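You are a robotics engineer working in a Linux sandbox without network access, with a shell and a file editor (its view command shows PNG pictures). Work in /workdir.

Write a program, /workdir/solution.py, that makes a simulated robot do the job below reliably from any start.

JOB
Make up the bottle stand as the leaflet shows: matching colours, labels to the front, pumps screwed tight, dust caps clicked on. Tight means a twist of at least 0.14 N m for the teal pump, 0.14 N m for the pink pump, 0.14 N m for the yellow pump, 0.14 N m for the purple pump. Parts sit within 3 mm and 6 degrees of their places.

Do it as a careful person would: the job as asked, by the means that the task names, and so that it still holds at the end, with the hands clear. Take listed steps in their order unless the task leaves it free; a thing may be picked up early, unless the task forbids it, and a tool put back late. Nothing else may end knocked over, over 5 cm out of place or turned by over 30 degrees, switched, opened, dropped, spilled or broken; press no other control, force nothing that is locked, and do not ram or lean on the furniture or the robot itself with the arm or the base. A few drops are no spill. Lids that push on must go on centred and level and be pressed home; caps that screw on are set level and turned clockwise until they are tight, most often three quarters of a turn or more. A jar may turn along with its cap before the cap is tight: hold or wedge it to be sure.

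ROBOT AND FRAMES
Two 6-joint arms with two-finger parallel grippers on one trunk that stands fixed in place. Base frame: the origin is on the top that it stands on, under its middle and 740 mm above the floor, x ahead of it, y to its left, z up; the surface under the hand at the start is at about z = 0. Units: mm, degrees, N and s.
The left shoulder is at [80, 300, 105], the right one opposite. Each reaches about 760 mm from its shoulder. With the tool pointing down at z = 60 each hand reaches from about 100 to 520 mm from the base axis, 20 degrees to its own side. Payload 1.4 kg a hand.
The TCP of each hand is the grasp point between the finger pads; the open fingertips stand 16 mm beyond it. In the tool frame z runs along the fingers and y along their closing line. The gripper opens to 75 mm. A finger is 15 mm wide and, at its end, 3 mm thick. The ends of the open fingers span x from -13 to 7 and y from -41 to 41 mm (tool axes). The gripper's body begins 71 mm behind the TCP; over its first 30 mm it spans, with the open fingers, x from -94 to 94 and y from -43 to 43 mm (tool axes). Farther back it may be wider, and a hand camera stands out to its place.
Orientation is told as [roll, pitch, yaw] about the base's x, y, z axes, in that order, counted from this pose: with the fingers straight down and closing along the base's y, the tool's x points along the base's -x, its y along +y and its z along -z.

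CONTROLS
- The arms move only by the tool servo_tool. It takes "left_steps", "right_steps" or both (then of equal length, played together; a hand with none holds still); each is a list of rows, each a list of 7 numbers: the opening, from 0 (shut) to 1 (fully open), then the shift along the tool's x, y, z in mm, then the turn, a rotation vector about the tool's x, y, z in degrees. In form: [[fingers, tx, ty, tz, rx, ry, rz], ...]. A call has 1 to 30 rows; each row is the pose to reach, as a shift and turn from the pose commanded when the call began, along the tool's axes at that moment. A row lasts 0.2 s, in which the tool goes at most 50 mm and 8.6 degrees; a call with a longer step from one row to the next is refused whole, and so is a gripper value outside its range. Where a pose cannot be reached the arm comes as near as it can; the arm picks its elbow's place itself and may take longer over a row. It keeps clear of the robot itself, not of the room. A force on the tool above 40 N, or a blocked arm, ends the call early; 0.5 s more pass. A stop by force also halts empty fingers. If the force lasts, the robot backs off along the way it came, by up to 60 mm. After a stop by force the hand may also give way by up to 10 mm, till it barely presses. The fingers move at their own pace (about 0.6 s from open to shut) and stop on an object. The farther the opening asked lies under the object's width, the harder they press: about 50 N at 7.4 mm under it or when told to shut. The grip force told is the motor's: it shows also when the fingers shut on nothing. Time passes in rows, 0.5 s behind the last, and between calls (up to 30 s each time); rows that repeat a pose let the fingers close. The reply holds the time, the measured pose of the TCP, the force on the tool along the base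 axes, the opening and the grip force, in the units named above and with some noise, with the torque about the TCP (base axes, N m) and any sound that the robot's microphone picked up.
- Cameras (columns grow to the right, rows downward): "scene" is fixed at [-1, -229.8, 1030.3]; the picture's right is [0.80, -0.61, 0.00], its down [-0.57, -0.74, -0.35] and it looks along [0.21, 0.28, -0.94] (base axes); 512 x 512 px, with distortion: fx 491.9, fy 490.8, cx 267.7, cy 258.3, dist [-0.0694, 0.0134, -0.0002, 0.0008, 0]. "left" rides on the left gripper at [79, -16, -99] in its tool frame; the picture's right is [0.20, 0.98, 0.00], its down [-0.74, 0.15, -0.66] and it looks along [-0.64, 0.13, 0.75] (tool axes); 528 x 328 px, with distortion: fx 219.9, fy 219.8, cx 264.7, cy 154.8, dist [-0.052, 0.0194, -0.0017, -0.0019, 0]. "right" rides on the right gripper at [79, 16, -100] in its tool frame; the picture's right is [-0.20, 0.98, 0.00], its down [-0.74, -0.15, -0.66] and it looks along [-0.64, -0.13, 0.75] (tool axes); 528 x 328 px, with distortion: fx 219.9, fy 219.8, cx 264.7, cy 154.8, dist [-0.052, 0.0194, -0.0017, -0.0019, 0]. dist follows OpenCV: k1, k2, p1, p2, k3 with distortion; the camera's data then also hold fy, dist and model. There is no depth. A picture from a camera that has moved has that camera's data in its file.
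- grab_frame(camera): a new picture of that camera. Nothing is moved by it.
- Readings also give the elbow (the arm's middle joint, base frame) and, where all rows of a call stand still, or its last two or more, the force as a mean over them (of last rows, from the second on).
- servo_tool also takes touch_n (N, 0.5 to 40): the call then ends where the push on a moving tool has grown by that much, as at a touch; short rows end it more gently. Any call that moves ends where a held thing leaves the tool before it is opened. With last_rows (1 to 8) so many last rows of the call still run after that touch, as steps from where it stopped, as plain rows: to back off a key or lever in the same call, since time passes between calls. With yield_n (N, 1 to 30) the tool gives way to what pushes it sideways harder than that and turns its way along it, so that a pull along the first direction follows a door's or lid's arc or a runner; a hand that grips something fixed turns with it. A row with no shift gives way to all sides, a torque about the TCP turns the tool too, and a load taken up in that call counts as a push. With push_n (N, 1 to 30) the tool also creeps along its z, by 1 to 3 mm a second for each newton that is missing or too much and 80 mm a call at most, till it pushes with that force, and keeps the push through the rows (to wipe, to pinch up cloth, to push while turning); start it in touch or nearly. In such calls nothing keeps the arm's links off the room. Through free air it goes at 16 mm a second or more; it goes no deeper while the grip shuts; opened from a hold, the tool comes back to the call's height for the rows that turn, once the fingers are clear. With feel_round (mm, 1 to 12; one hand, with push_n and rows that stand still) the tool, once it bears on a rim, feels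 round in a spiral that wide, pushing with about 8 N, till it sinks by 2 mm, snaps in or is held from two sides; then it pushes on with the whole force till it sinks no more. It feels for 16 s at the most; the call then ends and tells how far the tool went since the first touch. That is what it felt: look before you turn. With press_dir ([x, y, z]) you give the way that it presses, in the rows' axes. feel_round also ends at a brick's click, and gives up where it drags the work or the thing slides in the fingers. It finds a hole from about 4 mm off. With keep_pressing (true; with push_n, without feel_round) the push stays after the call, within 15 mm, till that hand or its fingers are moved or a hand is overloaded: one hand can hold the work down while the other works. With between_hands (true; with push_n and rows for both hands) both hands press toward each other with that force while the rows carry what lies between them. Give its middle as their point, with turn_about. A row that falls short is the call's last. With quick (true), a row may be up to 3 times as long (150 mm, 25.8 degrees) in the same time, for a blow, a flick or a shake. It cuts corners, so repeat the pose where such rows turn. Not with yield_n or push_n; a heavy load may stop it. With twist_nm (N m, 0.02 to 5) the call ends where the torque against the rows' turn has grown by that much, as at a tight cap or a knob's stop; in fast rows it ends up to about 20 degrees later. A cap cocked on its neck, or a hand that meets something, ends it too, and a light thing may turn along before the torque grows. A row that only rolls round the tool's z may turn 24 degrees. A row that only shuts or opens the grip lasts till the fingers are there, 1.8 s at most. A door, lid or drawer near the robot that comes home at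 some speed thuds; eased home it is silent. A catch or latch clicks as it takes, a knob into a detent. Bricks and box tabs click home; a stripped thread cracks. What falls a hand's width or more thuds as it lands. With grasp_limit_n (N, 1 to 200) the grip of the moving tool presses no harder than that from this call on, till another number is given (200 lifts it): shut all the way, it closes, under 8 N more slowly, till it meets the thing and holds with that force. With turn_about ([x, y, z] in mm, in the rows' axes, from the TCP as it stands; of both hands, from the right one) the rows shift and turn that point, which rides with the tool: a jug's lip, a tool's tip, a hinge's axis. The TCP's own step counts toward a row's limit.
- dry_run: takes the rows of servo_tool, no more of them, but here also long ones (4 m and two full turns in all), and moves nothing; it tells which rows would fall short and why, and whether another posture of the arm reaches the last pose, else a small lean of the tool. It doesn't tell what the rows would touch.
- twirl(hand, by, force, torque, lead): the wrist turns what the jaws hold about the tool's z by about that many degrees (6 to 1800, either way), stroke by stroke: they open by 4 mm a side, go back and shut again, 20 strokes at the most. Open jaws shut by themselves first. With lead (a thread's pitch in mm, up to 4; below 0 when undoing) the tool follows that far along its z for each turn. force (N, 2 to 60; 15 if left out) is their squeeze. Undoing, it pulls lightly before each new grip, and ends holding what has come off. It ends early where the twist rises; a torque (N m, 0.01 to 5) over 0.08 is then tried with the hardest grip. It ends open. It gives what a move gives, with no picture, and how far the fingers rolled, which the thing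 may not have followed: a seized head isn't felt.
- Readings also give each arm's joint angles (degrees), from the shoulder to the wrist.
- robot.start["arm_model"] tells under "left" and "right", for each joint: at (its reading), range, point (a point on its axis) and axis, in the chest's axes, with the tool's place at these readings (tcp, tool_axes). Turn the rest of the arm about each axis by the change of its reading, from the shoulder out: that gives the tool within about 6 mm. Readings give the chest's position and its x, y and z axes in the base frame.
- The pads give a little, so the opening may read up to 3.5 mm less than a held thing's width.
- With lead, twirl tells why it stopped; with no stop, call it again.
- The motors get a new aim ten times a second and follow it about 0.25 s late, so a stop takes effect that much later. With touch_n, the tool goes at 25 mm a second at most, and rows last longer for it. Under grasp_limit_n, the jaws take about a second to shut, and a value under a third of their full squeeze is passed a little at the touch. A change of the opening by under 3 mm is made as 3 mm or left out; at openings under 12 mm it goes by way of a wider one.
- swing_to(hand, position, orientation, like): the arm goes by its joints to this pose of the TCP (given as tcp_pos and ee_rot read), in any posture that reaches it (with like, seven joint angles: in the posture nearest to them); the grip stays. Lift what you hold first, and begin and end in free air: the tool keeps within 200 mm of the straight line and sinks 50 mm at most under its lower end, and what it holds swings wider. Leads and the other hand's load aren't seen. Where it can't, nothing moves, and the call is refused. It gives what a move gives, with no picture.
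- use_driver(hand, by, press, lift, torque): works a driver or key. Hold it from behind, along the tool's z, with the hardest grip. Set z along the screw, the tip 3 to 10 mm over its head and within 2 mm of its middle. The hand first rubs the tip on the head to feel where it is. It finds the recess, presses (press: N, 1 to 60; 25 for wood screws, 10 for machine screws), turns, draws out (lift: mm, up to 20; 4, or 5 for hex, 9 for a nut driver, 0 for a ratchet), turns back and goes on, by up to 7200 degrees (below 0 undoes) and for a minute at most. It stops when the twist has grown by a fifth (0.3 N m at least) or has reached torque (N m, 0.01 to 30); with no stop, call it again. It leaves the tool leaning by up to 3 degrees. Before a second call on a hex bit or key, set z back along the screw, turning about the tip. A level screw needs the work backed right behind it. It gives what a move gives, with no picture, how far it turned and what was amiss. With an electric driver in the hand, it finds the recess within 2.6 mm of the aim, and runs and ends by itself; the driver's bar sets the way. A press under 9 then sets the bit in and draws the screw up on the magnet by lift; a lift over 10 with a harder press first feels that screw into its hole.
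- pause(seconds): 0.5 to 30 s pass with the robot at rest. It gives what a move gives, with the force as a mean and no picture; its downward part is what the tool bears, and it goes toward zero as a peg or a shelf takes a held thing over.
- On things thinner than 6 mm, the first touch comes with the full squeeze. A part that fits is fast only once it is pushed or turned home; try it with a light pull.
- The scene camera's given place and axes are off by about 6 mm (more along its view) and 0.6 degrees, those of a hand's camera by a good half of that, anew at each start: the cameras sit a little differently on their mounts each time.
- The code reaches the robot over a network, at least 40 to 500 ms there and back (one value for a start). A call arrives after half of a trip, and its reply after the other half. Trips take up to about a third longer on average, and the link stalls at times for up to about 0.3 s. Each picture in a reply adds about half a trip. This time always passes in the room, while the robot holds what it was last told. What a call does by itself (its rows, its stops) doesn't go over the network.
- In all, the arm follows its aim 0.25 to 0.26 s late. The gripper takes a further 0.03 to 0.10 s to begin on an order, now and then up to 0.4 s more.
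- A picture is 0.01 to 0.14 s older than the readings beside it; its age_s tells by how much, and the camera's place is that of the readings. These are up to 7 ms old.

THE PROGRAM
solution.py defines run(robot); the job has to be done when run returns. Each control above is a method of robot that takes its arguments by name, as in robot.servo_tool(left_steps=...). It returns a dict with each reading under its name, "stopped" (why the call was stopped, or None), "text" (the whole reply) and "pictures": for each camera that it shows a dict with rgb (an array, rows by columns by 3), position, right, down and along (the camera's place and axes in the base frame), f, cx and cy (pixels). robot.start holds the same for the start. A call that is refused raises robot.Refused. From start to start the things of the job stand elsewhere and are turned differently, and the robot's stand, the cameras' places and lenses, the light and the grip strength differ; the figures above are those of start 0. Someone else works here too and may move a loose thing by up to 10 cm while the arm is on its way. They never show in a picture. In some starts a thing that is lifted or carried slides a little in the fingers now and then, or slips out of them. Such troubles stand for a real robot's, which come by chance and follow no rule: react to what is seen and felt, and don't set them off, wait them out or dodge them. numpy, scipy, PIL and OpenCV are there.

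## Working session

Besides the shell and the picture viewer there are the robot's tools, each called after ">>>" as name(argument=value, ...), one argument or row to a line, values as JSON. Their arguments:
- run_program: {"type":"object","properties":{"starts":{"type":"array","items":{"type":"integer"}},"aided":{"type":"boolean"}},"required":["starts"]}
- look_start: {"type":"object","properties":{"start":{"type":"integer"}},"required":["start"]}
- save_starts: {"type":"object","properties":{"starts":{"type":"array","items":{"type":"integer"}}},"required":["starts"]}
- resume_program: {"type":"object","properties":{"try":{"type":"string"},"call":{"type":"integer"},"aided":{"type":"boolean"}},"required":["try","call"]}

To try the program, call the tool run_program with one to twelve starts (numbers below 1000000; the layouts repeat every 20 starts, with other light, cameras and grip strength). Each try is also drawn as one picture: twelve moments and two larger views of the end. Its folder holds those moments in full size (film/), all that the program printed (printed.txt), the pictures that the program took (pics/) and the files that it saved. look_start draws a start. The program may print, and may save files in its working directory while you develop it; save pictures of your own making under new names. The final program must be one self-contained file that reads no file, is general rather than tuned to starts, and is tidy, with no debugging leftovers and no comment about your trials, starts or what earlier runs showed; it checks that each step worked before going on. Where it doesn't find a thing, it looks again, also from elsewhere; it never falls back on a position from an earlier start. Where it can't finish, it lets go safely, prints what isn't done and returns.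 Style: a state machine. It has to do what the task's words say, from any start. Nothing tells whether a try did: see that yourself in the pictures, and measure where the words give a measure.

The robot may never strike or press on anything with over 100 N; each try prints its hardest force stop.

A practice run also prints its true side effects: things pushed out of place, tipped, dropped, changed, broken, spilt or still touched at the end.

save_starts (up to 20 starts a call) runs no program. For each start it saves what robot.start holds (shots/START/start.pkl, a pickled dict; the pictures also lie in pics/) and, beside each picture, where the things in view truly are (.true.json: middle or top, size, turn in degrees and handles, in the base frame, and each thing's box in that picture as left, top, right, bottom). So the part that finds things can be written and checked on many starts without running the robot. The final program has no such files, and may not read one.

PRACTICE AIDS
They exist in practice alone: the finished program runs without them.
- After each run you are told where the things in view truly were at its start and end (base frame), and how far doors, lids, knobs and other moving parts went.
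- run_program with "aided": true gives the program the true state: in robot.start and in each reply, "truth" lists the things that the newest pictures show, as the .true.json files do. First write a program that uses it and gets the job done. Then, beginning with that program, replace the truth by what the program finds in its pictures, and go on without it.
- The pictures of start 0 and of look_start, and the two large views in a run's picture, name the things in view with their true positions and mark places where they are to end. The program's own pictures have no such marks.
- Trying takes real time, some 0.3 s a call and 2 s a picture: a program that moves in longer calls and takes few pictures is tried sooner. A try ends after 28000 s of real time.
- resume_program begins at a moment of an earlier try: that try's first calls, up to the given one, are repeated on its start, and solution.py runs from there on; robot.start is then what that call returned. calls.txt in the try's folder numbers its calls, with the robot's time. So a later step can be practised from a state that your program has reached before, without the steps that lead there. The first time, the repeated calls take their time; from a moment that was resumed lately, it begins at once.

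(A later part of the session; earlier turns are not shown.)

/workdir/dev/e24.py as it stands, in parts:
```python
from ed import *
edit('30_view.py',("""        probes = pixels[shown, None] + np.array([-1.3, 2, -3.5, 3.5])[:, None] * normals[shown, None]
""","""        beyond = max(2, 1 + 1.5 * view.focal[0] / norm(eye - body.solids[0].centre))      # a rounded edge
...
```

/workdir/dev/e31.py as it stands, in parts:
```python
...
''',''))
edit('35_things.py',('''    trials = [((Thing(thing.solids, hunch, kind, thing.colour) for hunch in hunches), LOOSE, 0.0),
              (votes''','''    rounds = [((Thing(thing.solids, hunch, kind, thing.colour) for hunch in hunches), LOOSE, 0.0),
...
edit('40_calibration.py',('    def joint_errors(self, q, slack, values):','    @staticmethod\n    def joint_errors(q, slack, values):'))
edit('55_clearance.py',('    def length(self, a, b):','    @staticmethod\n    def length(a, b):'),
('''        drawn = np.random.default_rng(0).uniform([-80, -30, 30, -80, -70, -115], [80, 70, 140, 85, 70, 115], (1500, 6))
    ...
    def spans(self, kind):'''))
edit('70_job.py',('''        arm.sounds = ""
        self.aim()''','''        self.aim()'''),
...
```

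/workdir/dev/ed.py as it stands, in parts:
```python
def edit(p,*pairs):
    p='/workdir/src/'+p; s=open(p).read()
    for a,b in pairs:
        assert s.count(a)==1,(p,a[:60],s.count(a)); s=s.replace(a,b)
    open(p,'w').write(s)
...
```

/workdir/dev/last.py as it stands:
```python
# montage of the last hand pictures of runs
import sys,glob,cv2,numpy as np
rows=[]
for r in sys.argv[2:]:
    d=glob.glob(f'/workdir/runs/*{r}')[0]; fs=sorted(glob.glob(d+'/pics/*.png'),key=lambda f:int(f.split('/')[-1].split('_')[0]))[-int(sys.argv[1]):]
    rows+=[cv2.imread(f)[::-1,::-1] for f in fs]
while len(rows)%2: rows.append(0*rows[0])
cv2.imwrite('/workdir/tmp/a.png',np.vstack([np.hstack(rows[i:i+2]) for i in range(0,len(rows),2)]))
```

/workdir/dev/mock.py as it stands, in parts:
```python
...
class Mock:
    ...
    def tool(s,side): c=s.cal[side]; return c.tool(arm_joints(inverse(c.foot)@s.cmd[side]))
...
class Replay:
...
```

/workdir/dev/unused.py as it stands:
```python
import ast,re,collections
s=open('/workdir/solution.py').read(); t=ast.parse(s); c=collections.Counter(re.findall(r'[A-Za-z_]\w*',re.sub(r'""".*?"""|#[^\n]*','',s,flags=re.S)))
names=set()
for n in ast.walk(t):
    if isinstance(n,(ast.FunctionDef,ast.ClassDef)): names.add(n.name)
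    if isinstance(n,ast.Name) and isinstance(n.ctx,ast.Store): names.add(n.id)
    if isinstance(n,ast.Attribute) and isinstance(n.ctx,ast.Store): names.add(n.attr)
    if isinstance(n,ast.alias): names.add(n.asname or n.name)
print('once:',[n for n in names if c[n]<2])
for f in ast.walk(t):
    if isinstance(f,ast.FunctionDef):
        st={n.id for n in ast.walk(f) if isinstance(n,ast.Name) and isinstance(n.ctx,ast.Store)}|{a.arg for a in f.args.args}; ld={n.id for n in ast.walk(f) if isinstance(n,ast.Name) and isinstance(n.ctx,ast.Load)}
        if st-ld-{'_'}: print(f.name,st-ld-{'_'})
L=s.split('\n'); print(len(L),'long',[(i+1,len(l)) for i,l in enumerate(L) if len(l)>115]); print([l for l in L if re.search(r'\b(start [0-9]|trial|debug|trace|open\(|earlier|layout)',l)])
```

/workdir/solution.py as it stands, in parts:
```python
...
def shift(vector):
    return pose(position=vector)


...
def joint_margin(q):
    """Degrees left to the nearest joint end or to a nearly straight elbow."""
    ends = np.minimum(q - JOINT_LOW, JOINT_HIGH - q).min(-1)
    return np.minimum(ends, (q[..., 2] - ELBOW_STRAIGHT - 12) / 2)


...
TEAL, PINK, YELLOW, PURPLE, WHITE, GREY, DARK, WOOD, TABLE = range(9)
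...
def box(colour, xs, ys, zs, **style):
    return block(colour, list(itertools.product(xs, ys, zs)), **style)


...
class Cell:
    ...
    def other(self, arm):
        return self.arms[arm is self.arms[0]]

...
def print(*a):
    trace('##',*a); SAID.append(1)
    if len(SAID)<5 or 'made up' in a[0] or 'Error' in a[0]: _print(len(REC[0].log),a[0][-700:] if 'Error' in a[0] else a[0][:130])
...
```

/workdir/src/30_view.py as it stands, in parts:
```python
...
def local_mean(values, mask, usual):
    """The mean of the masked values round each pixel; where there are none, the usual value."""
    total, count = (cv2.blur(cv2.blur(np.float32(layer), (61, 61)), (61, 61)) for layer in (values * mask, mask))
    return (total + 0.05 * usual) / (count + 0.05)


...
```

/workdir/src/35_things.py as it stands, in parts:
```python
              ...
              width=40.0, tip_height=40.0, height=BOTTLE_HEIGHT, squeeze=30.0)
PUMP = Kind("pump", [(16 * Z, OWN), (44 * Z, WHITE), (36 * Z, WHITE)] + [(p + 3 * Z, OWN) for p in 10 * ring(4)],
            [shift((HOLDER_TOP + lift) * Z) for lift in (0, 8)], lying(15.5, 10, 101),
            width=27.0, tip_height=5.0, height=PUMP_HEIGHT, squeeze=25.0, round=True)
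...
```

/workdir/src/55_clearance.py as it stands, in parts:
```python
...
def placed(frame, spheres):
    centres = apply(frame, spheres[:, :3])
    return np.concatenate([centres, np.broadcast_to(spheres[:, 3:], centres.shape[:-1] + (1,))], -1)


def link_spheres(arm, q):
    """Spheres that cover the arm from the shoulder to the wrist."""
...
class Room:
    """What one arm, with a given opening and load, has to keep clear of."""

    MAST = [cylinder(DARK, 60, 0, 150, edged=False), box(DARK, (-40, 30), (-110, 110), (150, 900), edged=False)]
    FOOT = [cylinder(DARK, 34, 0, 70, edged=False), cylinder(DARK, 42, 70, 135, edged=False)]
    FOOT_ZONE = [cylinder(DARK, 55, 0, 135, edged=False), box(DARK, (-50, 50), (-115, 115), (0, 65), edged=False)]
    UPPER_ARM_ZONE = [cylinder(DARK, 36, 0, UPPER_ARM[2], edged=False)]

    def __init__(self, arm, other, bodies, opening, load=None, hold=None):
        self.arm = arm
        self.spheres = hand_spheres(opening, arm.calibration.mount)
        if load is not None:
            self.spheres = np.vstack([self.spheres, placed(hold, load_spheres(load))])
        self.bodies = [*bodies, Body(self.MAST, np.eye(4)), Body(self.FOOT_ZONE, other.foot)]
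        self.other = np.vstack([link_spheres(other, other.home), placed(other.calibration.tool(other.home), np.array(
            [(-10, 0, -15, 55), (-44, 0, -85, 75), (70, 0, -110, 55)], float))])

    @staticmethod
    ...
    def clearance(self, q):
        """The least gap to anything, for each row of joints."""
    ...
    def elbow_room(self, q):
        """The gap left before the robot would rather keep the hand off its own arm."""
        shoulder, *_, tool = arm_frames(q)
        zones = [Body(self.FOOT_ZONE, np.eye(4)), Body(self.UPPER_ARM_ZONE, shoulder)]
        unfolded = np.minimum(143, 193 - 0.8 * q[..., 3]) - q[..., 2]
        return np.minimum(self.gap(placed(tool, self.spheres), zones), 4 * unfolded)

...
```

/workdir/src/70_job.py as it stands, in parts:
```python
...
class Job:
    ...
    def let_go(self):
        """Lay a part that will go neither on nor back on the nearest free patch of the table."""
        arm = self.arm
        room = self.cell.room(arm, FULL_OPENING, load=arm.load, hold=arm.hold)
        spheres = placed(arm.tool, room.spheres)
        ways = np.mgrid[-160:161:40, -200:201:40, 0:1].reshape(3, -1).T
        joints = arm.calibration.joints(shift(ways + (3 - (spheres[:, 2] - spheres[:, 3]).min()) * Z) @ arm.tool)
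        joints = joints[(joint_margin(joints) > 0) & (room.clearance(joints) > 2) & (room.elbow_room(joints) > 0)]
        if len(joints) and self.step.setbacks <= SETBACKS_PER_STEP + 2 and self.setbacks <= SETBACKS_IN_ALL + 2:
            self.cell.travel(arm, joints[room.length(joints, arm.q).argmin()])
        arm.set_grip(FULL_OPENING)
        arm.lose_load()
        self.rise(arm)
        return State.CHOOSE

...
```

```bash
cd /workdir; for r in 106 108; do grep -v " stand \| load \|twist\| aim " runs/031_start$r/trace.txt | awk '$1>=195' | grep "seat\|turned\|##\|heard\|down\|press" | cut -c1-110; grep "stroke" runs/031_start$r/trace.txt | awk '{printf "%d ",$3}'; echo; done
```

```text
205 turned 588.00 [-0.08 -0.13 -0. -0.05 0.08 0.05]
208 seat yellow pump 0.87 [ 0.19 -0.26 3.89 0.07 0.04 0. ] [0. 0. 0. 0.]
210 seat yellow pump 0.85 [ 0.06 0. 4.72 -0.11 -0. -0. ] [0. 0. 0. 0.]
212 seat yellow pump 0.84 [ 0.06 -0.38 4.25 0.01 0.03 0. ] [0. 0. 0. 0.]
212 ## check: the yellow pump does not sit as it should
222 seat yellow pump 0.85 [ 0.56 -0.82 4.44 0.13 0.11 0. ] [0. 0. 0. 0.]
320 turned 1127.00 [-0.04 -0.04 -0.2 0.04 0.07 0.02]
323 seat yellow pump 0.87 [ 0.01 -0.15 1.28 -0.03 -0.01 -0. ] [0. 0. 0. 0.]
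455 down -3.37 [0.8 1.2 0.1]
456 down -2.50 [ 0.8 -0.1 1.2]
461 seat dust cap 0.74 [ 0.52 -0.45 1.01 -0.01 -0.03 -0. ] [0. 0. 0. 0.]
466 press 8 [2.2 1.5 9.6] [-1.02 -1.47 0.73] 
467 press 14 [-0.2 -0.6 13.6] [-1.88 -1.99 -0.47] 
468 !! ['heard: snap']
468 press 18 [ 0.6 0.3 17.3] [-1.25 -1.69 -1.47] snap
472 seat dust cap 0.71 [ 0.26 -0.21 -0.2 -0.04 -0.05 -0. ] [0. 0. 0. 0.]
474 seat dust cap 0.79 [ 0.28 -0.58 0.52 0.04 0.04 0. ] [0. 0. 0. 0.]
0 196 392 588 490 392 294 196 98 0 0 196 392 588 784 980 1106 
202 turned 588.00 [ 0.01 -0.1 -0.06 0.07 0.08 -0.02]
205 seat yellow pump 0.89 [ 0.15 0.1 4.17 -0.09 0.01 0. ] [0. 0. 0. 0.]
207 seat yellow pump 0.83 [ 0.16 0.15 4.83 -0.1 0.01 -0. ] [0. 0. 0. 0.]
209 seat yellow pump 0.80 [ 0.25 -0.73 4.99 0.09 0.03 0. ] [0. 0. 0. 0.]
209 ## check: the yellow pump does not sit as it should
219 seat yellow pump 0.88 [ 0.57 -0.43 4.2 -0.02 0.06 0. ] [0. 0. 0. 0.]
318 turned 1127.00 [-0.04 -0.04 -0.24 0.29 0.08 0.07]
321 seat yellow pump 0.87 [-0.1 0.49 0.44 -0.08 -0.07 -0. ] [0. 0. 0. 0.]
462 ## lower: the dust cap catches on the yellow pump
483 !! ['heard: snap']
484 down -2.57 [-0.7 -0.3 10.7]
489 seat dust cap 0.71 [ 0.14 0.09 0.39 -0.05 -0.03 0. ] [0. 0. 0. 0.]
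498 press 8 [1.7 0.3 8.6] [-1.56 -0.62 -0.57] 
499 press 14 [ 0.2 0.5 14.1] [-1.81 -0.44 -1.21] 
500 press 18 [ 0.5 -0.7 17.7] [-1.99 -0.41 -1.71] 
504 seat dust cap 0.70 [ 0.14 -0.23 0.31 -0.02 0.02 -0. ] [0. 0. 0. 0.]
506 seat dust cap 0.81 [ 0.11 0.1 -0.06 0.11 0.04 0. ] [0. 0. 0. 0.]
0 196 392 588 490 392 294 196 98 0 0 196 392 588 784 980 1106 
```

```bash
cd /workdir; cat > dev/e32.py <<'EOF'
from ed import *
edit('55_clearance.py',('''        self.other = np.vstack([link_spheres(other, other.home), placed(other.calibration.tool(other.home), np.array(
            [(-10, 0, -15, 55), (-44, 0, -85, 75), (70, 0, -110, 55)], float))])
''','''        self.other = np.vstack([link_spheres(other, other.home),
                                placed(other.calibration.tool(other.home), self.PARKED_HAND)])
'''),('''UPPER_ARM[2], edged=False)]
''','''UPPER_ARM[2], edged=False)]
    PARKED_HAND = np.array([(-10, 0, -15, 55), (-44, 0, -85, 75), (70, 0, -110, 55)], float)
'''),('''edged=False), box(DARK, (-50, 50), (-115''','''edged=False),
                 box(DARK, (-50, 50), (-115'''))
edit('30_view.py',('''(61, 61)), (61, 61)) for layer''','''(61, 61)), (61, 61))
                    for layer'''))
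edit('35_things.py',('''(36 * Z, WHITE)] + [(p''','''(36 * Z, WHITE)]
            + [(p'''))
edit('70_job.py',('''        joints = arm.calibration.joints(shift(ways + (3 - (spheres[:, 2] - spheres[:, 3]).min()) * Z) @ arm.tool)
        joints = joints[(joint_margin(joints) > 0) & (room.clearance(joints) > 2) & (room.elbow_room(joints) > 0)]
''','''        lowest = (spheres[:, 2] - spheres[:, 3]).min()
        joints = arm.calibration.joints(shift(ways + (3 - lowest) * Z) @ arm.tool)
        joints = joints[joint_margin(joints) > 0]
        joints = joints[(room.clearance(joints) > 2) & (room.elbow_room(joints) > 0)]
'''))
EOF
cd dev; python e32.py; cd ..; python - <<'EOF'
import sys; sys.path.insert(0,'dev')
from mock import *
r=Replay('031_start106'); j=Job(r); a=j.arm
room=j.cell.room(a,75); e=np.zeros((0,6)); print(room.clearance(e),room.elbow_room(e))
EOF
dev/build.sh; python dev/unused.py; cp solution.py tmp/real_v3.py
```

```text
[] []
once: []
2298 long []
[]
```

>>> run_program(
  starts=[120,122,123,124,131,133,138,139],
)

```text
start 120: the program ran to its end; ended at 1596 s after 859 calls; force stops 0; side effects: none; picture: runs/032_start120/film.png
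truly, at the start (base frame, mm): teal refill bottle middle [330.0, 377.0, 43.0], turned -25.0 degrees; pink refill bottle middle [256.0, 238.0, 43.0], turned -88.0 degrees; purple refill bottle middle [363.0, 287.0, 43.0], turned 54.0 degrees; teal pump middle [334.0, -226.0, 69.0], turned -90.0 degrees; dust cap middle [250.0, -300.0, 17.0], turned -90.0 degrees; pink pump middle [224.0, -226.0, 69.0], turned -90.0 degrees; dust cap middle [170.0, -368.0, 17.0], turned 100.0 degrees; yellow pump middle [389.0, -226.0, 69.0], turned -90.0 degrees; dust cap middle [430.0, -325.0, 17.0], turned -112.0 degrees; purple pump middle [279.0, -226.0, 69.0], turned -90.0 degrees; dust cap middle [269.0, -408.0, 17.0], turned -108.0 degrees; pump holder middle [306.0, -226.0, 38.0], turned 0.0 degrees; bottle stand middle [312.0, 50.0, 17.0], turned -90.0 degrees; bottle stand leaflet middle [607.0, -12.0, 133.0], turned -97.0 degrees
truly, at the end (base frame, mm): teal refill bottle middle [320.0, 152.0, 55.0], turned -90.0 degrees; pink refill bottle middle [320.0, 84.0, 55.0], turned -91.0 degrees; yellow refill bottle middle [320.0, 16.0, 55.0], turned -92.0 degrees; purple refill bottle middle [320.0, -52.0, 55.0], turned -91.0 degrees; teal pump middle [320.0, 152.0, 75.0], turned -48.0 degrees; dust cap middle [320.0, -52.0, 118.0], turned 24.0 degrees; pink pump middle [320.0, 84.0, 75.0], turned -17.0 degrees; dust cap middle [320.0, 16.0, 118.0], turned 112.0 degrees; yellow pump middle [320.0, 16.0, 75.0], turned -50.0 degrees; dust cap middle [320.0, 152.0, 118.0], turned -52.0 degrees; purple pump middle [320.0, -52.0, 75.0], turned -70.0 degrees; dust cap middle [320.0, 84.0, 118.0], turned -53.0 degrees; pump holder middle [306.0, -226.0, 38.0], turned 0.0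 degrees; bottle stand middle [313.0, 50.0, 17.0], turned -90.0 degrees
The bottle stand is made up.

start 122: the program ran to its end; ended at 1453 s after 819 calls; force stops 0; side effects: none; picture: runs/032_start122/film.png
truly, at the start (base frame, mm): teal refill bottle middle [402.0, 541.0, 43.0], turned -76.0 degrees; pink refill bottle middle [234.0, 419.0, 43.0], turned -117.0 degrees; yellow refill bottle middle [128.0, 422.0, 43.0], turned -88.0 degrees; purple refill bottle middle [307.0, 461.0, 43.0], turned 76.0 degrees; teal pump middle [369.0, -31.0, 69.0], turned -97.0 degrees; dust cap middle [203.0, -141.0, 17.0], turned -107.0 degrees; pink pump middle [259.0, -18.0, 69.0], turned -97.0 degrees; dust cap middle [219.0, -200.0, 17.0], turned -54.0 degrees; yellow pump middle [423.0, -37.0, 69.0], turned -97.0 degrees; dust cap middle [281.0, -161.0, 17.0], turned -20.0 degrees; purple pump middle [314.0, -25.0, 69.0], turned -97.0 degrees; dust cap middle [404.0, -239.0, 17.0], turned -56.0 degrees; bottle stand middle [312.0, 200.0, 17.0], turned -90.0 degrees; bottle stand leaflet middle [601.0, 307.0, 133.0], turned -73.0 degrees; pump holder middle [341.0, -28.0, 38.0], turned -7.0 degrees
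truly, at the end (base frame, mm): teal refill bottle middle [320.0, 302.0, 55.0], turned -92.0 degrees; pink refill bottle middle [320.0, 234.0, 55.0], turned -90.0 degrees; yellow refill bottle middle [320.0, 166.0, 55.0], turned -91.0 degrees; purple refill bottle middle [320.0, 98.0, 55.0], turned -90.0 degrees; teal pump middle [320.0, 302.0, 75.0], turned -71.0 degrees; dust cap middle [320.0, 302.0, 118.0], turned -27.0 degrees; pink pump middle [320.0, 234.0, 75.0], turned -63.0 degrees; dust cap middle [320.0, 234.0, 118.0], turned 0.0 degrees; yellow pump middle [320.0, 166.0, 75.0], turned -79.0 degrees; dust cap middle [320.0, 166.0, 118.0], turned -6.0 degrees; purple pump middle [320.0, 98.0, 75.0], turned -69.0 degrees; dust cap middle [320.0, 98.0, 118.0], turned -21.0 degrees; bottle stand middle [313.0, 200.0, 17.0], turned -90.0 degrees; bottle stand leaflet middle [601.0, 307.0, 133.0], turned -73.0 degrees; pump holder middle [341.0, -28.0, 38.0], turned -7.0 degrees
reach: the dust cap is not where it was
The bottle stand is made up.

start 123: the program ran to its end; ended at 1530 s after 820 calls; force stops 0; side effects: none; picture: runs/032_start123/film.png
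truly, at the start (base frame, mm): teal refill bottle middle [447.0, 287.0, 43.0], turned -54.0 degrees; pink refill bottle middle [265.0, 160.0, 43.0], turned -134.0 degrees; yellow refill bottle middle [120.0, 137.0, 43.0], turned -91.0 degrees; purple refill bottle middle [402.0, 168.0, 43.0], turned -134.0 degrees; teal pump middle [301.0, -253.0, 69.0], turned -90.0 degrees; dust cap middle [124.0, -404.0, 17.0], turned -56.0 degrees; pink pump middle [191.0, -252.0, 69.0], turned -90.0 degrees; dust cap middle [284.0, -446.0, 17.0], turned 2.0 degrees; yellow pump middle [356.0, -253.0, 69.0], turned -90.0 degrees; dust cap middle [440.0, -405.0, 17.0], turned -98.0 degrees; purple pump middle [246.0, -252.0, 69.0], turned -90.0 degrees; dust cap middle [209.0, -447.0, 17.0], turned -98.0 degrees; pump holder middle [273.0, -253.0, 38.0], turned 0.0 degrees; bottle stand leaflet middle [550.0, -86.0, 133.0], turned -89.0 degrees; bottle stand middle [313.0, -50.0, 17.0], turned -90.0 degrees
truly, at the end (base frame, mm): teal refill bottle middle [320.0, 52.0, 55.0], turned -91.0 degrees; pink refill bottle middle [320.0, -16.0, 55.0], turned -92.0 degrees; yellow refill bottle middle [320.0, -84.0, 55.0], turned -90.0 degrees; purple refill bottle middle [320.0, -152.0, 55.0], turned -91.0 degrees; teal pump middle [320.0, 52.0, 75.0], turned -46.0 degrees; dust cap middle [320.0, -152.0, 118.0], turned -138.0 degrees; pink pump middle [320.0, -16.0, 75.0], turned -47.0 degrees; dust cap middle [320.0, -16.0, 118.0], turned 83.0 degrees; yellow pump middle [320.0, -84.0, 75.0], turned -75.0 degrees; dust cap middle [320.0, -84.0, 118.0], turned -49.0 degrees; purple pump middle [320.0, -152.0, 75.0], turned -77.0 degrees; dust cap middle [320.0, 52.0, 118.0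], turned 13.0 degrees; pump holder middle [273.0, -253.0, 38.0], turned 0.0 degrees; bottle stand middle [313.0, -50.0, 17.0], turned -90.0 degrees
The bottle stand is made up.

start 124: the program ran to its end; ended at 1411 s after 793 calls; force stops 0; side effects: none; picture: runs/032_start124/film.png
truly, at the start (base frame, mm): teal refill bottle middle [363.0, 204.0, 43.0], turned -38.0 degrees; pink refill bottle middle [138.0, 111.0, 43.0], turned -84.0 degrees; yellow refill bottle middle [214.0, 81.0, 43.0], turned 100.0 degrees; purple refill bottle middle [258.0, 163.0, 43.0], turned -89.0 degrees; teal pump middle [367.0, -368.0, 69.0], turned -88.0 degrees; dust cap middle [163.0, -437.0, 17.0], turned -97.0 degrees; pink pump middle [258.0, -372.0, 69.0], turned -88.0 degrees; dust cap middle [223.0, -490.0, 17.0], turned 133.0 degrees; yellow pump middle [422.0, -366.0, 69.0], turned -88.0 degrees; dust cap middle [403.0, -469.0, 17.0], turned -90.0 degrees; purple pump middle [312.0, -370.0, 69.0], turned -88.0 degrees; dust cap middle [323.0, -476.0, 17.0], turned -122.0 degrees; pump holder middle [340.0, -369.0, 38.0], turned 2.0 degrees; bottle stand leaflet middle [522.0, -35.0, 133.0], turned -86.0 degrees; bottle stand middle [312.0, -100.0, 17.0], turned -90.0 degrees
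truly, at the end (base frame, mm): teal refill bottle middle [320.0, 2.0, 55.0], turned -92.0 degrees; pink refill bottle middle [320.0, -66.0, 55.0], turned -92.0 degrees; yellow refill bottle middle [320.0, -134.0, 55.0], turned -90.0 degrees; purple refill bottle middle [320.0, -202.0, 55.0], turned -92.0 degrees; teal pump middle [320.0, 2.0, 75.0], turned -31.0 degrees; dust cap middle [320.0, -202.0, 118.0], turned -1.0 degrees; pink pump middle [320.0, -66.0, 75.0], turned -45.0 degrees; dust cap middle [320.0, 2.0, 118.0], turned -136.0 degrees; yellow pump middle [320.0, -134.0, 75.0], turned -41.0 degrees; dust cap middle [320.0, -66.0, 118.0], turned -56.0 degrees; purple pump middle [320.0, -202.0, 75.0], turned -61.0 degrees; dust cap middle [320.0, -134.0, 118.0], turned -53.0 degrees; pump holder middle [340.0, -369.0, 38.0], turned 2.0 degrees; bottle stand middle [312.0, -100.0, 17.0], turned -90.0 degrees
The bottle stand is made up.

start 131: the program ran to its end; ended at 1565 s after 827 calls; force stops 0; side effects: none; picture: runs/032_start131/film.png
truly, at the start (base frame, mm): teal refill bottle middle [404.0, 203.0, 43.0], turned 133.0 degrees; pink refill bottle middle [159.0, 85.0, 43.0], turned -21.0 degrees; yellow refill bottle middle [247.0, 207.0, 43.0], turned -114.0 degrees; purple refill bottle middle [370.0, 117.0, 43.0], turned -78.0 degrees; teal pump middle [313.0, -339.0, 69.0], turned -95.0 degrees; dust cap middle [264.0, -429.0, 17.0], turned 50.0 degrees; pink pump middle [203.0, -330.0, 69.0], turned -95.0 degrees; dust cap middle [132.0, -492.0, 17.0], turned -35.0 degrees; yellow pump middle [368.0, -343.0, 69.0], turned -95.0 degrees; dust cap middle [390.0, -468.0, 17.0], turned -120.0 degrees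; purple pump middle [258.0, -334.0, 69.0], turned -95.0 degrees; dust cap middle [252.0, -539.0, 17.0], turned -122.0 degrees; pump holder middle [286.0, -336.0, 38.0], turned -5.0 degrees; bottle stand leaflet middle [559.0, -213.0, 133.0], turned -86.0 degrees; bottle stand middle [312.0, -100.0, 17.0], turned -90.0 degrees
truly, at the end (base frame, mm): teal refill bottle middle [320.0, 2.0, 55.0], turned -91.0 degrees; pink refill bottle middle [320.0, -66.0, 55.0], turned -91.0 degrees; yellow refill bottle middle [320.0, -134.0, 55.0], turned -90.0 degrees; purple refill bottle middle [320.0, -202.0, 55.0], turned -92.0 degrees; dust cap middle [320.0, -202.0, 118.0], turned 46.0 degrees; yellow pump middle [320.0, -134.0, 75.0], turned -49.0 degrees; dust cap middle [320.0, -134.0, 118.0], turned -72.0 degrees; purple pump middle [320.0, -202.0, 75.0], turned -64.0 degrees; pump holder middle [286.0, -336.0, 38.0], turned -5.0 degrees; bottle stand middle [312.0, -100.0, 17.0], turned -90.0 degrees; bottle stand leaflet middle [559.0, -213.0, 133.0], turned -86.0 degrees
The bottle stand is made up.

start 133: the program ran to its end; ended at 1604 s after 763 calls; force stops 0; side effects: none; picture: runs/032_start133/film.png
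truly, at the start (base frame, mm): teal refill bottle middle [449.0, -67.0, 43.0], turned -53.0 degrees; pink refill bottle middle [122.0, -149.0, 43.0], turned -82.0 degrees; yellow refill bottle middle [163.0, -62.0, 43.0], turned -136.0 degrees; purple refill bottle middle [433.0, -186.0, 43.0], turned -106.0 degrees; teal pump middle [283.0, -540.0, 69.0], turned -103.0 degrees; dust cap middle [240.0, -640.0, 17.0], turned -85.0 degrees; pink pump middle [176.0, -516.0, 69.0], turned -103.0 degrees; dust cap middle [259.0, -693.0, 17.0], turned -103.0 degrees; yellow pump middle [337.0, -552.0, 69.0], turned -103.0 degrees; dust cap middle [420.0, -608.0, 17.0], turned -178.0 degrees; purple pump middle [229.0, -528.0, 69.0], turned -103.0 degrees; dust cap middle [412.0, -715.0, 17.0], turned -67.0 degrees; bottle stand middle [312.0, -300.0, 17.0], turned -90.0 degrees; bottle stand leaflet middle [620.0, -284.0, 133.0], turned -83.0 degrees; pump holder middle [256.0, -534.0, 38.0], turned -13.0 degrees
truly, at the end (base frame, mm): teal refill bottle middle [320.0, -198.0, 55.0], turned -92.0 degrees; pink refill bottle middle [320.0, -266.0, 55.0], turned -92.0 degrees; yellow refill bottle middle [320.0, -334.0, 55.0], turned -92.0 degrees; purple refill bottle middle [320.0, -402.0, 55.0], turned -90.0 degrees; teal pump middle [320.0, -198.0, 75.0], turned -57.0 degrees; dust cap middle [320.0, -334.0, 118.0], turned -38.0 degrees; pink pump middle [320.0, -266.0, 75.0], turned -53.0 degrees; dust cap middle [320.0, -266.0, 118.0], turned -46.0 degrees; yellow pump middle [320.0, -334.0, 75.0], turned -73.0 degrees; dust cap middle [320.0, -198.0, 118.0], turned -125.0 degrees; purple pump middle [320.0, -402.0, 75.0], turned -73.0 degrees; dust cap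 middle [320.0, -402.0, 118.0], turned -59.0 degrees; pump holder middle [256.0, -534.0, 38.0], turned -13.0 degrees; bottle stand middle [313.0, -300.0, 17.0], turned -90.0 degrees; bottle stand leaflet middle [620.0, -284.0, 133.0], turned -83.0 degrees
The bottle stand is made up.

start 138: the program ran to its end; ended at 1490 s after 777 calls; force stops 0; side effects: none; picture: runs/032_start138/film.png
truly, at the start (base frame, mm): teal refill bottle middle [343.0, 142.0, 43.0], turned -52.0 degrees; pink refill bottle middle [138.0, -55.0, 43.0], turned -95.0 degrees; yellow refill bottle middle [265.0, 64.0, 43.0], turned 54.0 degrees; purple refill bottle middle [337.0, 2.0, 43.0], turned -129.0 degrees; teal pump middle [325.0, -451.0, 69.0], turned -83.0 degrees; dust cap middle [131.0, -434.0, 17.0], turned 133.0 degrees; pink pump middle [216.0, -464.0, 69.0], turned -83.0 degrees; dust cap middle [192.0, -562.0, 17.0], turned -71.0 degrees; yellow pump middle [379.0, -444.0, 69.0], turned -83.0 degrees; dust cap middle [402.0, -569.0, 17.0], turned -63.0 degrees; purple pump middle [270.0, -457.0, 69.0], turned -83.0 degrees; dust cap middle [253.0, -643.0, 17.0], turned 95.0 degrees; pump holder middle [298.0, -454.0, 38.0], turned 7.0 degrees
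truly, at the end (base frame, mm): teal refill bottle middle [320.0, -98.0, 55.0], turned -92.0 degrees; pink refill bottle middle [320.0, -166.0, 55.0], turned -91.0 degrees; yellow refill bottle middle [320.0, -234.0, 55.0], turned -90.0 degrees; purple refill bottle middle [320.0, -301.0, 55.0], turned -90.0 degrees; teal pump middle [320.0, -98.0, 75.0], turned -39.0 degrees; dust cap middle [320.0, -98.0, 118.0], turned 176.0 degrees; pink pump middle [320.0, -166.0, 75.0], turned -48.0 degrees; dust cap middle [320.0, -166.0, 118.0], turned 17.0 degrees; yellow pump middle [320.0, -234.0, 75.0], turned -39.0 degrees; dust cap middle [320.0, -301.0, 118.0], turned -26.0 degrees; purple pump middle [320.0, -301.0, 75.0], turned -64.0 degrees; dust cap middle [320.0, -234.0, 118.0], turned 169.0 degrees; pump holder middle [298.0, -454.0, 38.0], turned 7.0 degrees; bottle stand middle [312.0, -200.0, 17.0], turned -90.0 degrees; bottle stand leaflet middle [568.0, -124.0, 133.0], turned -100.0 degrees
The bottle stand is made up.

start 139: the program ran to its end; ended at 1656 s after 894 calls; force stops 0; side effects: none; picture: runs/032_start139/film.png
truly, at the start (base frame, mm): teal refill bottle middle [461.0, 290.0, 43.0], turned 139.0 degrees; pink refill bottle middle [190.0, 207.0, 43.0], turned -124.0 degrees; yellow refill bottle middle [254.0, 312.0, 43.0], turned -113.0 degrees; purple refill bottle middle [378.0, 244.0, 43.0], turned 179.0 degrees; teal pump middle [303.0, -210.0, 69.0], turned -89.0 degrees; dust cap middle [228.0, -313.0, 17.0], turned -75.0 degrees; pink pump middle [193.0, -213.0, 69.0], turned -89.0 degrees; dust cap middle [275.0, -314.0, 17.0], turned -84.0 degrees; yellow pump middle [358.0, -208.0, 69.0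], turned -89.0 degrees; dust cap middle [429.0, -199.0, 17.0], turned -100.0 degrees; purple pump middle [248.0, -211.0, 69.0], turned -89.0 degrees; dust cap middle [341.0, -387.0, 17.0], turned -162.0 degrees; pump holder middle [275.0, -211.0, 38.0], turned 1.0 degrees; bottle stand middle [312.0, 50.0, 17.0], turned -90.0 degrees; bottle stand leaflet middle [592.0, -39.0, 133.0], turned -96.0 degrees
truly, at the end (base frame, mm): teal refill bottle middle [320.0, 152.0, 55.0], turned -90.0 degrees; pink refill bottle middle [320.0, 84.0, 55.0], turned -90.0 degrees; yellow refill bottle middle [320.0, 16.0, 55.0], turned -91.0 degrees; purple refill bottle middle [320.0, -52.0, 55.0], turned -92.0 degrees; teal pump middle [320.0, 152.0, 75.0], turned -59.0 degrees; dust cap middle [320.0, 84.0, 118.0], turned 106.0 degrees; pink pump middle [320.0, 84.0, 75.0], turned -38.0 degrees; dust cap middle [320.0, 16.0, 118.0], turned -46.0 degrees; yellow pump middle [320.0, 16.0, 75.0], turned -47.0 degrees; dust cap middle [320.0, -52.0, 118.0], turned -63.0 degrees; purple pump middle [320.0, -52.0, 75.0], turned -45.0 degrees; dust cap middle [320.0, 152.0, 118.0], turned -83.0 degrees; pump holder middle [275.0, -211.0, 38.0], turned 1.0 degrees; bottle stand middle [313.0, 50.0, 17.0], turned -90.0 degrees
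The bottle stand is made up.
```

```bash
cd /workdir; python dev/last.py 4 032_start131
```

```text
(no output)
```

View /workdir/tmp/a.png

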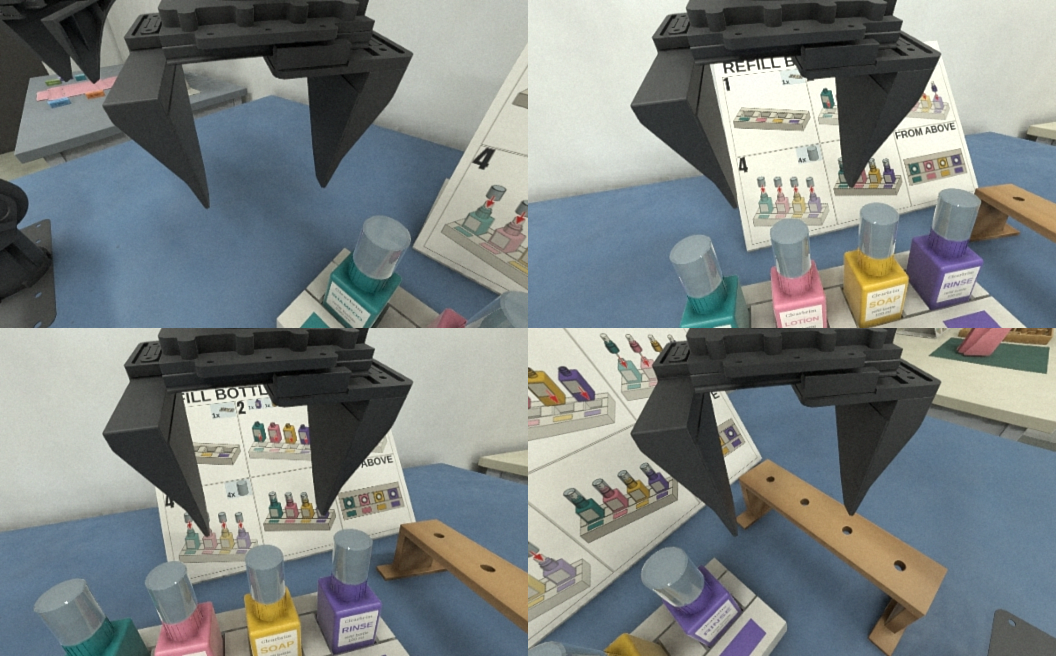

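View /workdir/runs/032_start131/film.png

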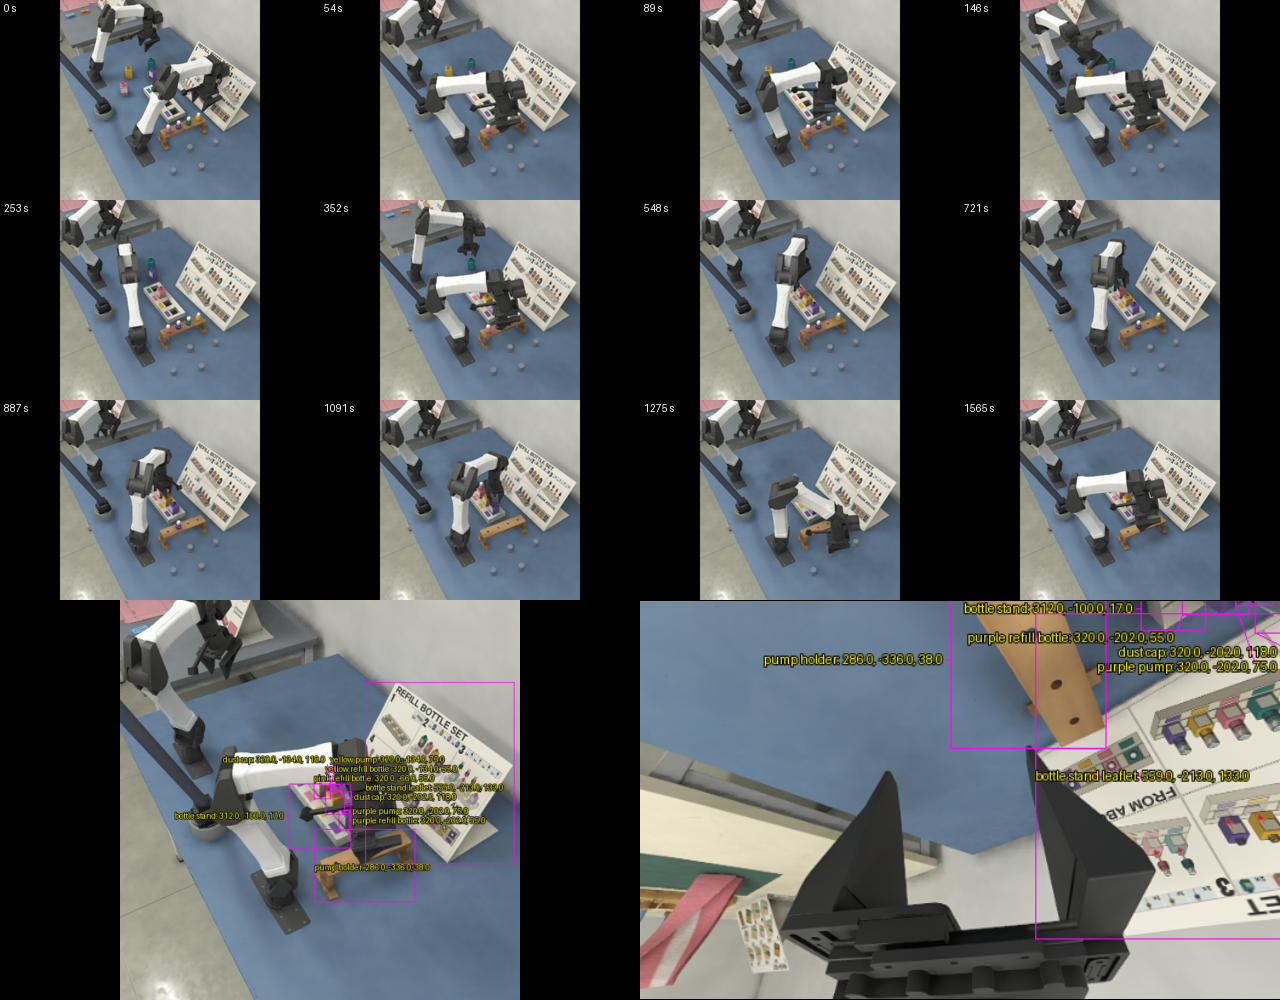

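>>> run_program(
  starts=[1001,2005,3006,4007,5008,6009],
)

```text
start 1001: the program ran to its end; ended at 1653 s after 818 calls; force stops 0; side effects: none; picture: runs/033_start1001/film.png
truly, at the start (base frame, mm): teal refill bottle middle [451.0, 334.0, 43.0], turned -96.0 degrees; pink refill bottle middle [179.0, 245.0, 43.0], turned -105.0 degrees; purple refill bottle middle [376.0, 357.0, 43.0], turned -100.0 degrees; teal pump middle [260.0, -171.0, 69.0], turned -92.0 degrees; dust cap middle [247.0, -253.0, 17.0], turned 157.0 degrees; pink pump middle [150.0, -167.0, 69.0], turned -92.0 degrees; dust cap middle [171.0, -340.0, 17.0], turned -80.0 degrees; yellow pump middle [315.0, -173.0, 69.0], turned -92.0 degrees; dust cap middle [415.0, -246.0, 17.0], turned -106.0 degrees; purple pump middle [205.0, -169.0, 69.0], turned -92.0 degrees; dust cap middle [266.0, -336.0, 17.0], turned -72.0 degrees; pump holder middle [233.0, -170.0, 38.0], turned -2.0 degrees; bottle stand middle [312.0, 100.0, 17.0], turned -90.0 degrees; bottle stand leaflet middle [626.0, 104.0, 133.0], turned -90.0 degrees
truly, at the end (base frame, mm): teal refill bottle middle [320.0, 202.0, 55.0], turned -91.0 degrees; pink refill bottle middle [320.0, 134.0, 55.0], turned -91.0 degrees; yellow refill bottle middle [320.0, 66.0, 55.0], turned -91.0 degrees; purple refill bottle middle [320.0, -2.0, 55.0], turned -91.0 degrees; teal pump middle [320.0, 202.0, 75.0], turned -32.0 degrees; dust cap middle [320.0, 66.0, 118.0], turned 125.0 degrees; pink pump middle [320.0, 134.0, 75.0], turned -20.0 degrees; dust cap middle [320.0, -2.0, 118.0], turned 148.0 degrees; yellow pump middle [320.0, 66.0, 75.0], turned -46.0 degrees; dust cap middle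 [320.0, 202.0, 118.0], turned -75.0 degrees; purple pump middle [320.0, -2.0, 75.0], turned -82.0 degrees; dust cap middle [320.0, 134.0, 118.0], turned 68.0 degrees; pump holder middle [233.0, -170.0, 38.0], turned -2.0 degrees; bottle stand middle [313.0, 100.0, 17.0], turned -90.0 degrees
reach: the dust cap is not where it was
The bottle stand is made up.

start 2005: the program ran to its end; ended at 1652 s after 811 calls; force stops 0; side effects: none; picture: runs/033_start2005/film.png
truly, at the start (base frame, mm): teal refill bottle middle [473.0, 283.0, 43.0], turned -60.0 degrees; pink refill bottle middle [215.0, 223.0, 43.0], turned -140.0 degrees; yellow refill bottle middle [302.0, 238.0, 43.0], turned -105.0 degrees; purple refill bottle middle [443.0, 112.0, 43.0], turned -121.0 degrees; teal pump middle [301.0, -210.0, 69.0], turned -91.0 degrees; dust cap middle [238.0, -324.0, 17.0], turned -35.0 degrees; pink pump middle [192.0, -208.0, 69.0], turned -91.0 degrees; dust cap middle [189.0, -421.0, 17.0], turned -88.0 degrees; yellow pump middle [356.0, -211.0, 69.0], turned -91.0 degrees; dust cap middle [385.0, -342.0, 17.0], turned -112.0 degrees; purple pump middle [247.0, -209.0, 69.0], turned -91.0 degrees; dust cap middle [301.0, -401.0, 17.0], turned -100.0 degrees; pump holder middle [274.0, -210.0, 38.0], turned -1.0 degrees; bottle stand middle [312.0, 0.0, 17.0], turned -90.0 degrees; bottle stand leaflet middle [594.0, 6.0, 133.0], turned -91.0 degrees
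truly, at the end (base frame, mm): teal refill bottle middle [320.0, 102.0, 55.0], turned -90.0 degrees; pink refill bottle middle [320.0, 34.0, 55.0], turned -91.0 degrees; yellow refill bottle middle [320.0, -34.0, 55.0], turned -92.0 degrees; purple refill bottle middle [320.0, -102.0, 55.0], turned -92.0 degrees; teal pump middle [320.0, 102.0, 75.0], turned -49.0 degrees; dust cap middle [320.0, -34.0, 118.0], turned 32.0 degrees; pink pump middle [320.0, 34.0, 75.0], turned -41.0 degrees; dust cap middle [320.0, -102.0, 118.0], turned 29.0 degrees; yellow pump middle [320.0, -34.0, 75.0], turned -62.0 degrees; dust cap middle [320.0, 102.0, 118.0], turned -41.0 degrees; purple pump middle [320.0, -102.0, 75.0], turned -93.0 degrees; dust cap middle [320.0, 34.0, 118.0], turned -33.0 degrees; pump holder middle [274.0, -210.0, 38.0], turned -1.0 degrees; bottle stand middle [313.0, 0.0, 17.0], turned -90.0 degrees
The bottle stand is made up.

start 3006: the program ran to its end; ended at 1668 s after 886 calls; force stops 0; side effects: none; picture: runs/033_start3006/film.png
truly, at the start (base frame, mm): teal refill bottle middle [329.0, 323.0, 43.0], turned 162.0 degrees; pink refill bottle middle [150.0, 95.0, 43.0], turned -80.0 degrees; yellow refill bottle middle [179.0, 240.0, 43.0], turned -103.0 degrees; purple refill bottle middle [337.0, 237.0, 43.0], turned -94.0 degrees; teal pump middle [358.0, -230.0, 69.0], turned -76.0 degrees; pink pump middle [251.0, -256.0, 69.0], turned -76.0 degrees; dust cap middle [148.0, -360.0, 17.0], turned -115.0 degrees; yellow pump middle [412.0, -217.0, 69.0], turned -76.0 degrees; dust cap middle [424.0, -339.0, 17.0], turned -83.0 degrees; purple pump middle [307.0, -238.0, 78.0], turned -88.0 degrees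; dust cap middle [341.0, -369.0, 17.0], turned -125.0 degrees; pump holder middle [331.0, -236.0, 38.0], turned 14.0 degrees; bottle stand leaflet middle [605.0, 86.0, 133.0], turned -99.0 degrees; bottle stand middle [312.0, 0.0, 17.0], turned -90.0 degrees
truly, at the end (base frame, mm): teal refill bottle middle [320.0, 102.0, 55.0], turned -91.0 degrees; pink refill bottle middle [320.0, 34.0, 55.0], turned -92.0 degrees; yellow refill bottle middle [320.0, -34.0, 55.0], turned -91.0 degrees; purple refill bottle middle [320.0, -102.0, 55.0], turned -91.0 degrees; teal pump middle [320.0, 102.0, 75.0], turned 1.0 degrees; dust cap middle [320.0, -102.0, 118.0], turned 178.0 degrees; pink pump middle [320.0, 34.0, 75.0], turned -18.0 degrees; dust cap middle [320.0, -34.0, 118.0], turned 117.0 degrees; yellow pump middle [320.0, -34.0, 75.0], turned -54.0 degrees; dust cap middle [320.0, 34.0, 118.0], turned -64.0 degrees; purple pump middle [320.0, -102.0, 75.0], turned -89.0 degrees; dust cap middle [320.0, 102.0, 118.0], turned -41.0 degrees; pump holder middle [332.0, -237.0, 38.0], turned 14.0 degrees; bottle stand middle [313.0, 0.0, 17.0], turned -90.0 degrees
The bottle stand is made up.

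start 4007: the program ran to its end; ended at 1599 s after 797 calls; force stops 0; side effects: none; picture: runs/033_start4007/film.png
truly, at the start (base frame, mm): teal refill bottle middle [388.0, 529.0, 43.0], turned -90.0 degrees; pink refill bottle middle [142.0, 409.0, 43.0], turned -139.0 degrees; yellow refill bottle middle [253.0, 460.0, 43.0], turned -52.0 degrees; purple refill bottle middle [386.0, 406.0, 43.0], turned -117.0 degrees; teal pump middle [361.0, -28.0, 69.0], turned -101.0 degrees; dust cap middle [157.0, -179.0, 17.0], turned 88.0 degrees; pink pump middle [253.0, -7.0, 69.0], turned -101.0 degrees; dust cap middle [226.0, -237.0, 17.0], turned 41.0 degrees; yellow pump middle [415.0, -38.0, 69.0], turned -101.0 degrees; dust cap middle [395.0, -197.0, 17.0], turned -74.0 degrees; purple pump middle [307.0, -18.0, 69.0], turned -101.0 degrees; dust cap middle [312.0, -255.0, 17.0], turned -111.0 degrees; bottle stand middle [312.0, 200.0, 17.0], turned -90.0 degrees; bottle stand leaflet middle [612.0, 167.0, 133.0], turned -97.0 degrees; pump holder middle [334.0, -23.0, 38.0], turned -11.0 degrees
truly, at the end (base frame, mm): teal refill bottle middle [320.0, 302.0, 55.0], turned -91.0 degrees; pink refill bottle middle [321.0, 234.0, 55.0], turned -90.0 degrees; yellow refill bottle middle [320.0, 166.0, 55.0], turned -90.0 degrees; purple refill bottle middle [320.0, 98.0, 55.0], turned -91.0 degrees; dust cap middle [321.0, 234.0, 118.0], turned -142.0 degrees; pink pump middle [321.0, 234.0, 75.0], turned -84.0 degrees; dust cap middle [320.0, 302.0, 118.0], turned 127.0 degrees; yellow pump middle [320.0, 166.0, 75.0], turned -86.0 degrees; dust cap middle [320.0, 166.0, 118.0], turned -26.0 degrees; purple pump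 middle [320.0, 98.0, 75.0], turned -87.0 degrees; dust cap middle [320.0, 98.0, 118.0], turned -55.0 degrees; bottle stand middle [313.0, 200.0, 17.0], turned -90.0 degrees; pump holder middle [334.0, -23.0, 38.0], turned -11.0 degrees
The bottle stand is made up.

start 5008: the program ran to its end; ended at 1710 s after 901 calls; force stops 0; side effects: none; picture: runs/033_start5008/film.png
truly, at the start (base frame, mm): teal refill bottle middle [334.0, 241.0, 43.0], turned -48.0 degrees; pink refill bottle middle [188.0, 133.0, 43.0], turned -97.0 degrees; yellow refill bottle middle [251.0, 216.0, 43.0], turned -71.0 degrees; purple refill bottle middle [390.0, 113.0, 43.0], turned -131.0 degrees; teal pump middle [309.0, -340.0, 69.0], turned -97.0 degrees; dust cap middle [217.0, -450.0, 17.0], turned -63.0 degrees; pink pump middle [200.0, -328.0, 69.0], turned -97.0 degrees; dust cap middle [201.0, -512.0, 17.0], turned -71.0 degrees; yellow pump middle [364.0, -347.0, 69.0], turned -97.0 degrees; dust cap middle [462.0, -397.0, 17.0], turned -121.0 degrees; purple pump middle [255.0, -334.0, 69.0], turned -97.0 degrees; dust cap middle [343.0, -508.0, 17.0], turned 57.0 degrees; pump holder middle [282.0, -337.0, 38.0], turned -7.0 degrees; bottle stand middle [312.0, -100.0, 17.0], turned -90.0 degrees; bottle stand leaflet middle [547.0, -23.0, 133.0], turned -86.0 degrees
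truly, at the end (base frame, mm): teal refill bottle middle [320.0, 2.0, 55.0], turned -91.0 degrees; pink refill bottle middle [320.0, -66.0, 55.0], turned -92.0 degrees; yellow refill bottle middle [320.0, -134.0, 55.0], turned -91.0 degrees; purple refill bottle middle [320.0, -202.0, 55.0], turned -92.0 degrees; teal pump middle [320.0, 2.0, 75.0], turned -36.0 degrees; dust cap middle [320.0, -202.0, 118.0], turned -6.0 degrees; pink pump middle [320.0, -66.0, 75.0], turned -40.0 degrees; dust cap middle [320.0, -134.0, 118.0], turned 18.0 degrees; yellow pump middle [320.0, -134.0, 75.0], turned -48.0 degrees; dust cap middle [320.0, -66.0, 118.0], turned -65.0 degrees; purple pump middle [320.0, -202.0, 75.0], turned -70.0 degrees; dust cap middle [320.0, 2.0, 118.0], turned 146.0 degrees; pump holder middle [282.0, -337.0, 38.0], turned -7.0 degrees; bottle stand middle [312.0, -100.0, 17.0], turned -90.0 degrees
carry: the left arm was stopped (stopped in row 15 (left hand): the held thing left the tool; the commanded pose is now the measured one)
The bottle stand is made up.

start 6009: the program ran to its end; ended at 1644 s after 802 calls; force stops 0; side effects: none; picture: runs/033_start6009/film.png
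truly, at the start (base frame, mm): teal refill bottle middle [441.0, 587.0, 43.0], turned -48.0 degrees; pink refill bottle middle [138.0, 384.0, 43.0], turned -84.0 degrees; yellow refill bottle middle [174.0, 578.0, 43.0], turned -43.0 degrees; purple refill bottle middle [345.0, 546.0, 43.0], turned -106.0 degrees; teal pump middle [226.0, 52.0, 69.0], turned -90.0 degrees; dust cap middle [116.0, -50.0, 17.0], turned -81.0 degrees; pink pump middle [116.0, 51.0, 69.0], turned -90.0 degrees; dust cap middle [271.0, -180.0, 17.0], turned -75.0 degrees; yellow pump middle [281.0, 53.0, 69.0], turned -90.0 degrees; dust cap middle [390.0, -7.0, 17.0], turned -60.0 degrees; purple pump middle [171.0, 52.0, 69.0], turned -90.0 degrees; dust cap middle [199.0, -39.0, 17.0], turned -76.0 degrees; bottle stand middle [312.0, 300.0, 17.0], turned -90.0 degrees; bottle stand leaflet middle [626.0, 315.0, 133.0], turned -84.0 degrees; pump holder middle [198.0, 52.0, 38.0], turned 0.0 degrees
truly, at the end (base frame, mm): teal refill bottle middle [320.0, 402.0, 55.0], turned -91.0 degrees; pink refill bottle middle [320.0, 334.0, 55.0], turned -90.0 degrees; yellow refill bottle middle [320.0, 266.0, 55.0], turned -92.0 degrees; purple refill bottle middle [320.0, 198.0, 55.0], turned -92.0 degrees; dust cap middle [320.0, 266.0, 118.0], turned -6.0 degrees; pink pump middle [320.0, 334.0, 75.0], turned 21.0 degrees; yellow pump middle [320.0, 266.0, 75.0], turned -56.0 degrees; dust cap middle [320.0, 334.0, 118.0], turned -20.0 degrees; purple pump middle [320.0, 198.0, 75.0], turned -47.0 degrees; dust cap middle [320.0, 198.0, 118.0], turned -36.0 degrees; bottle stand middle [313.0, 300.0, 17.0], turned -90.0 degrees; pump holder middle [198.0, 52.0, 38.0], turned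 0.0 degrees; bottle stand leaflet middle [626.0, 315.0, 133.0], turned -84.0 degrees
The bottle stand is made up.
```

```bash
cd /workdir; python dev/last.py 4 033_start6009; cat runs/033_start5008/printed.txt; grep -n -i "left the tool" runs/033_start5008/calls.txt | cut -c1-200
```

```text
carry: the left arm was stopped (stopped in row 15 (left hand): the held thing left the tool; the commanded pose is now the measured one)
The bottle stand is made up.
```

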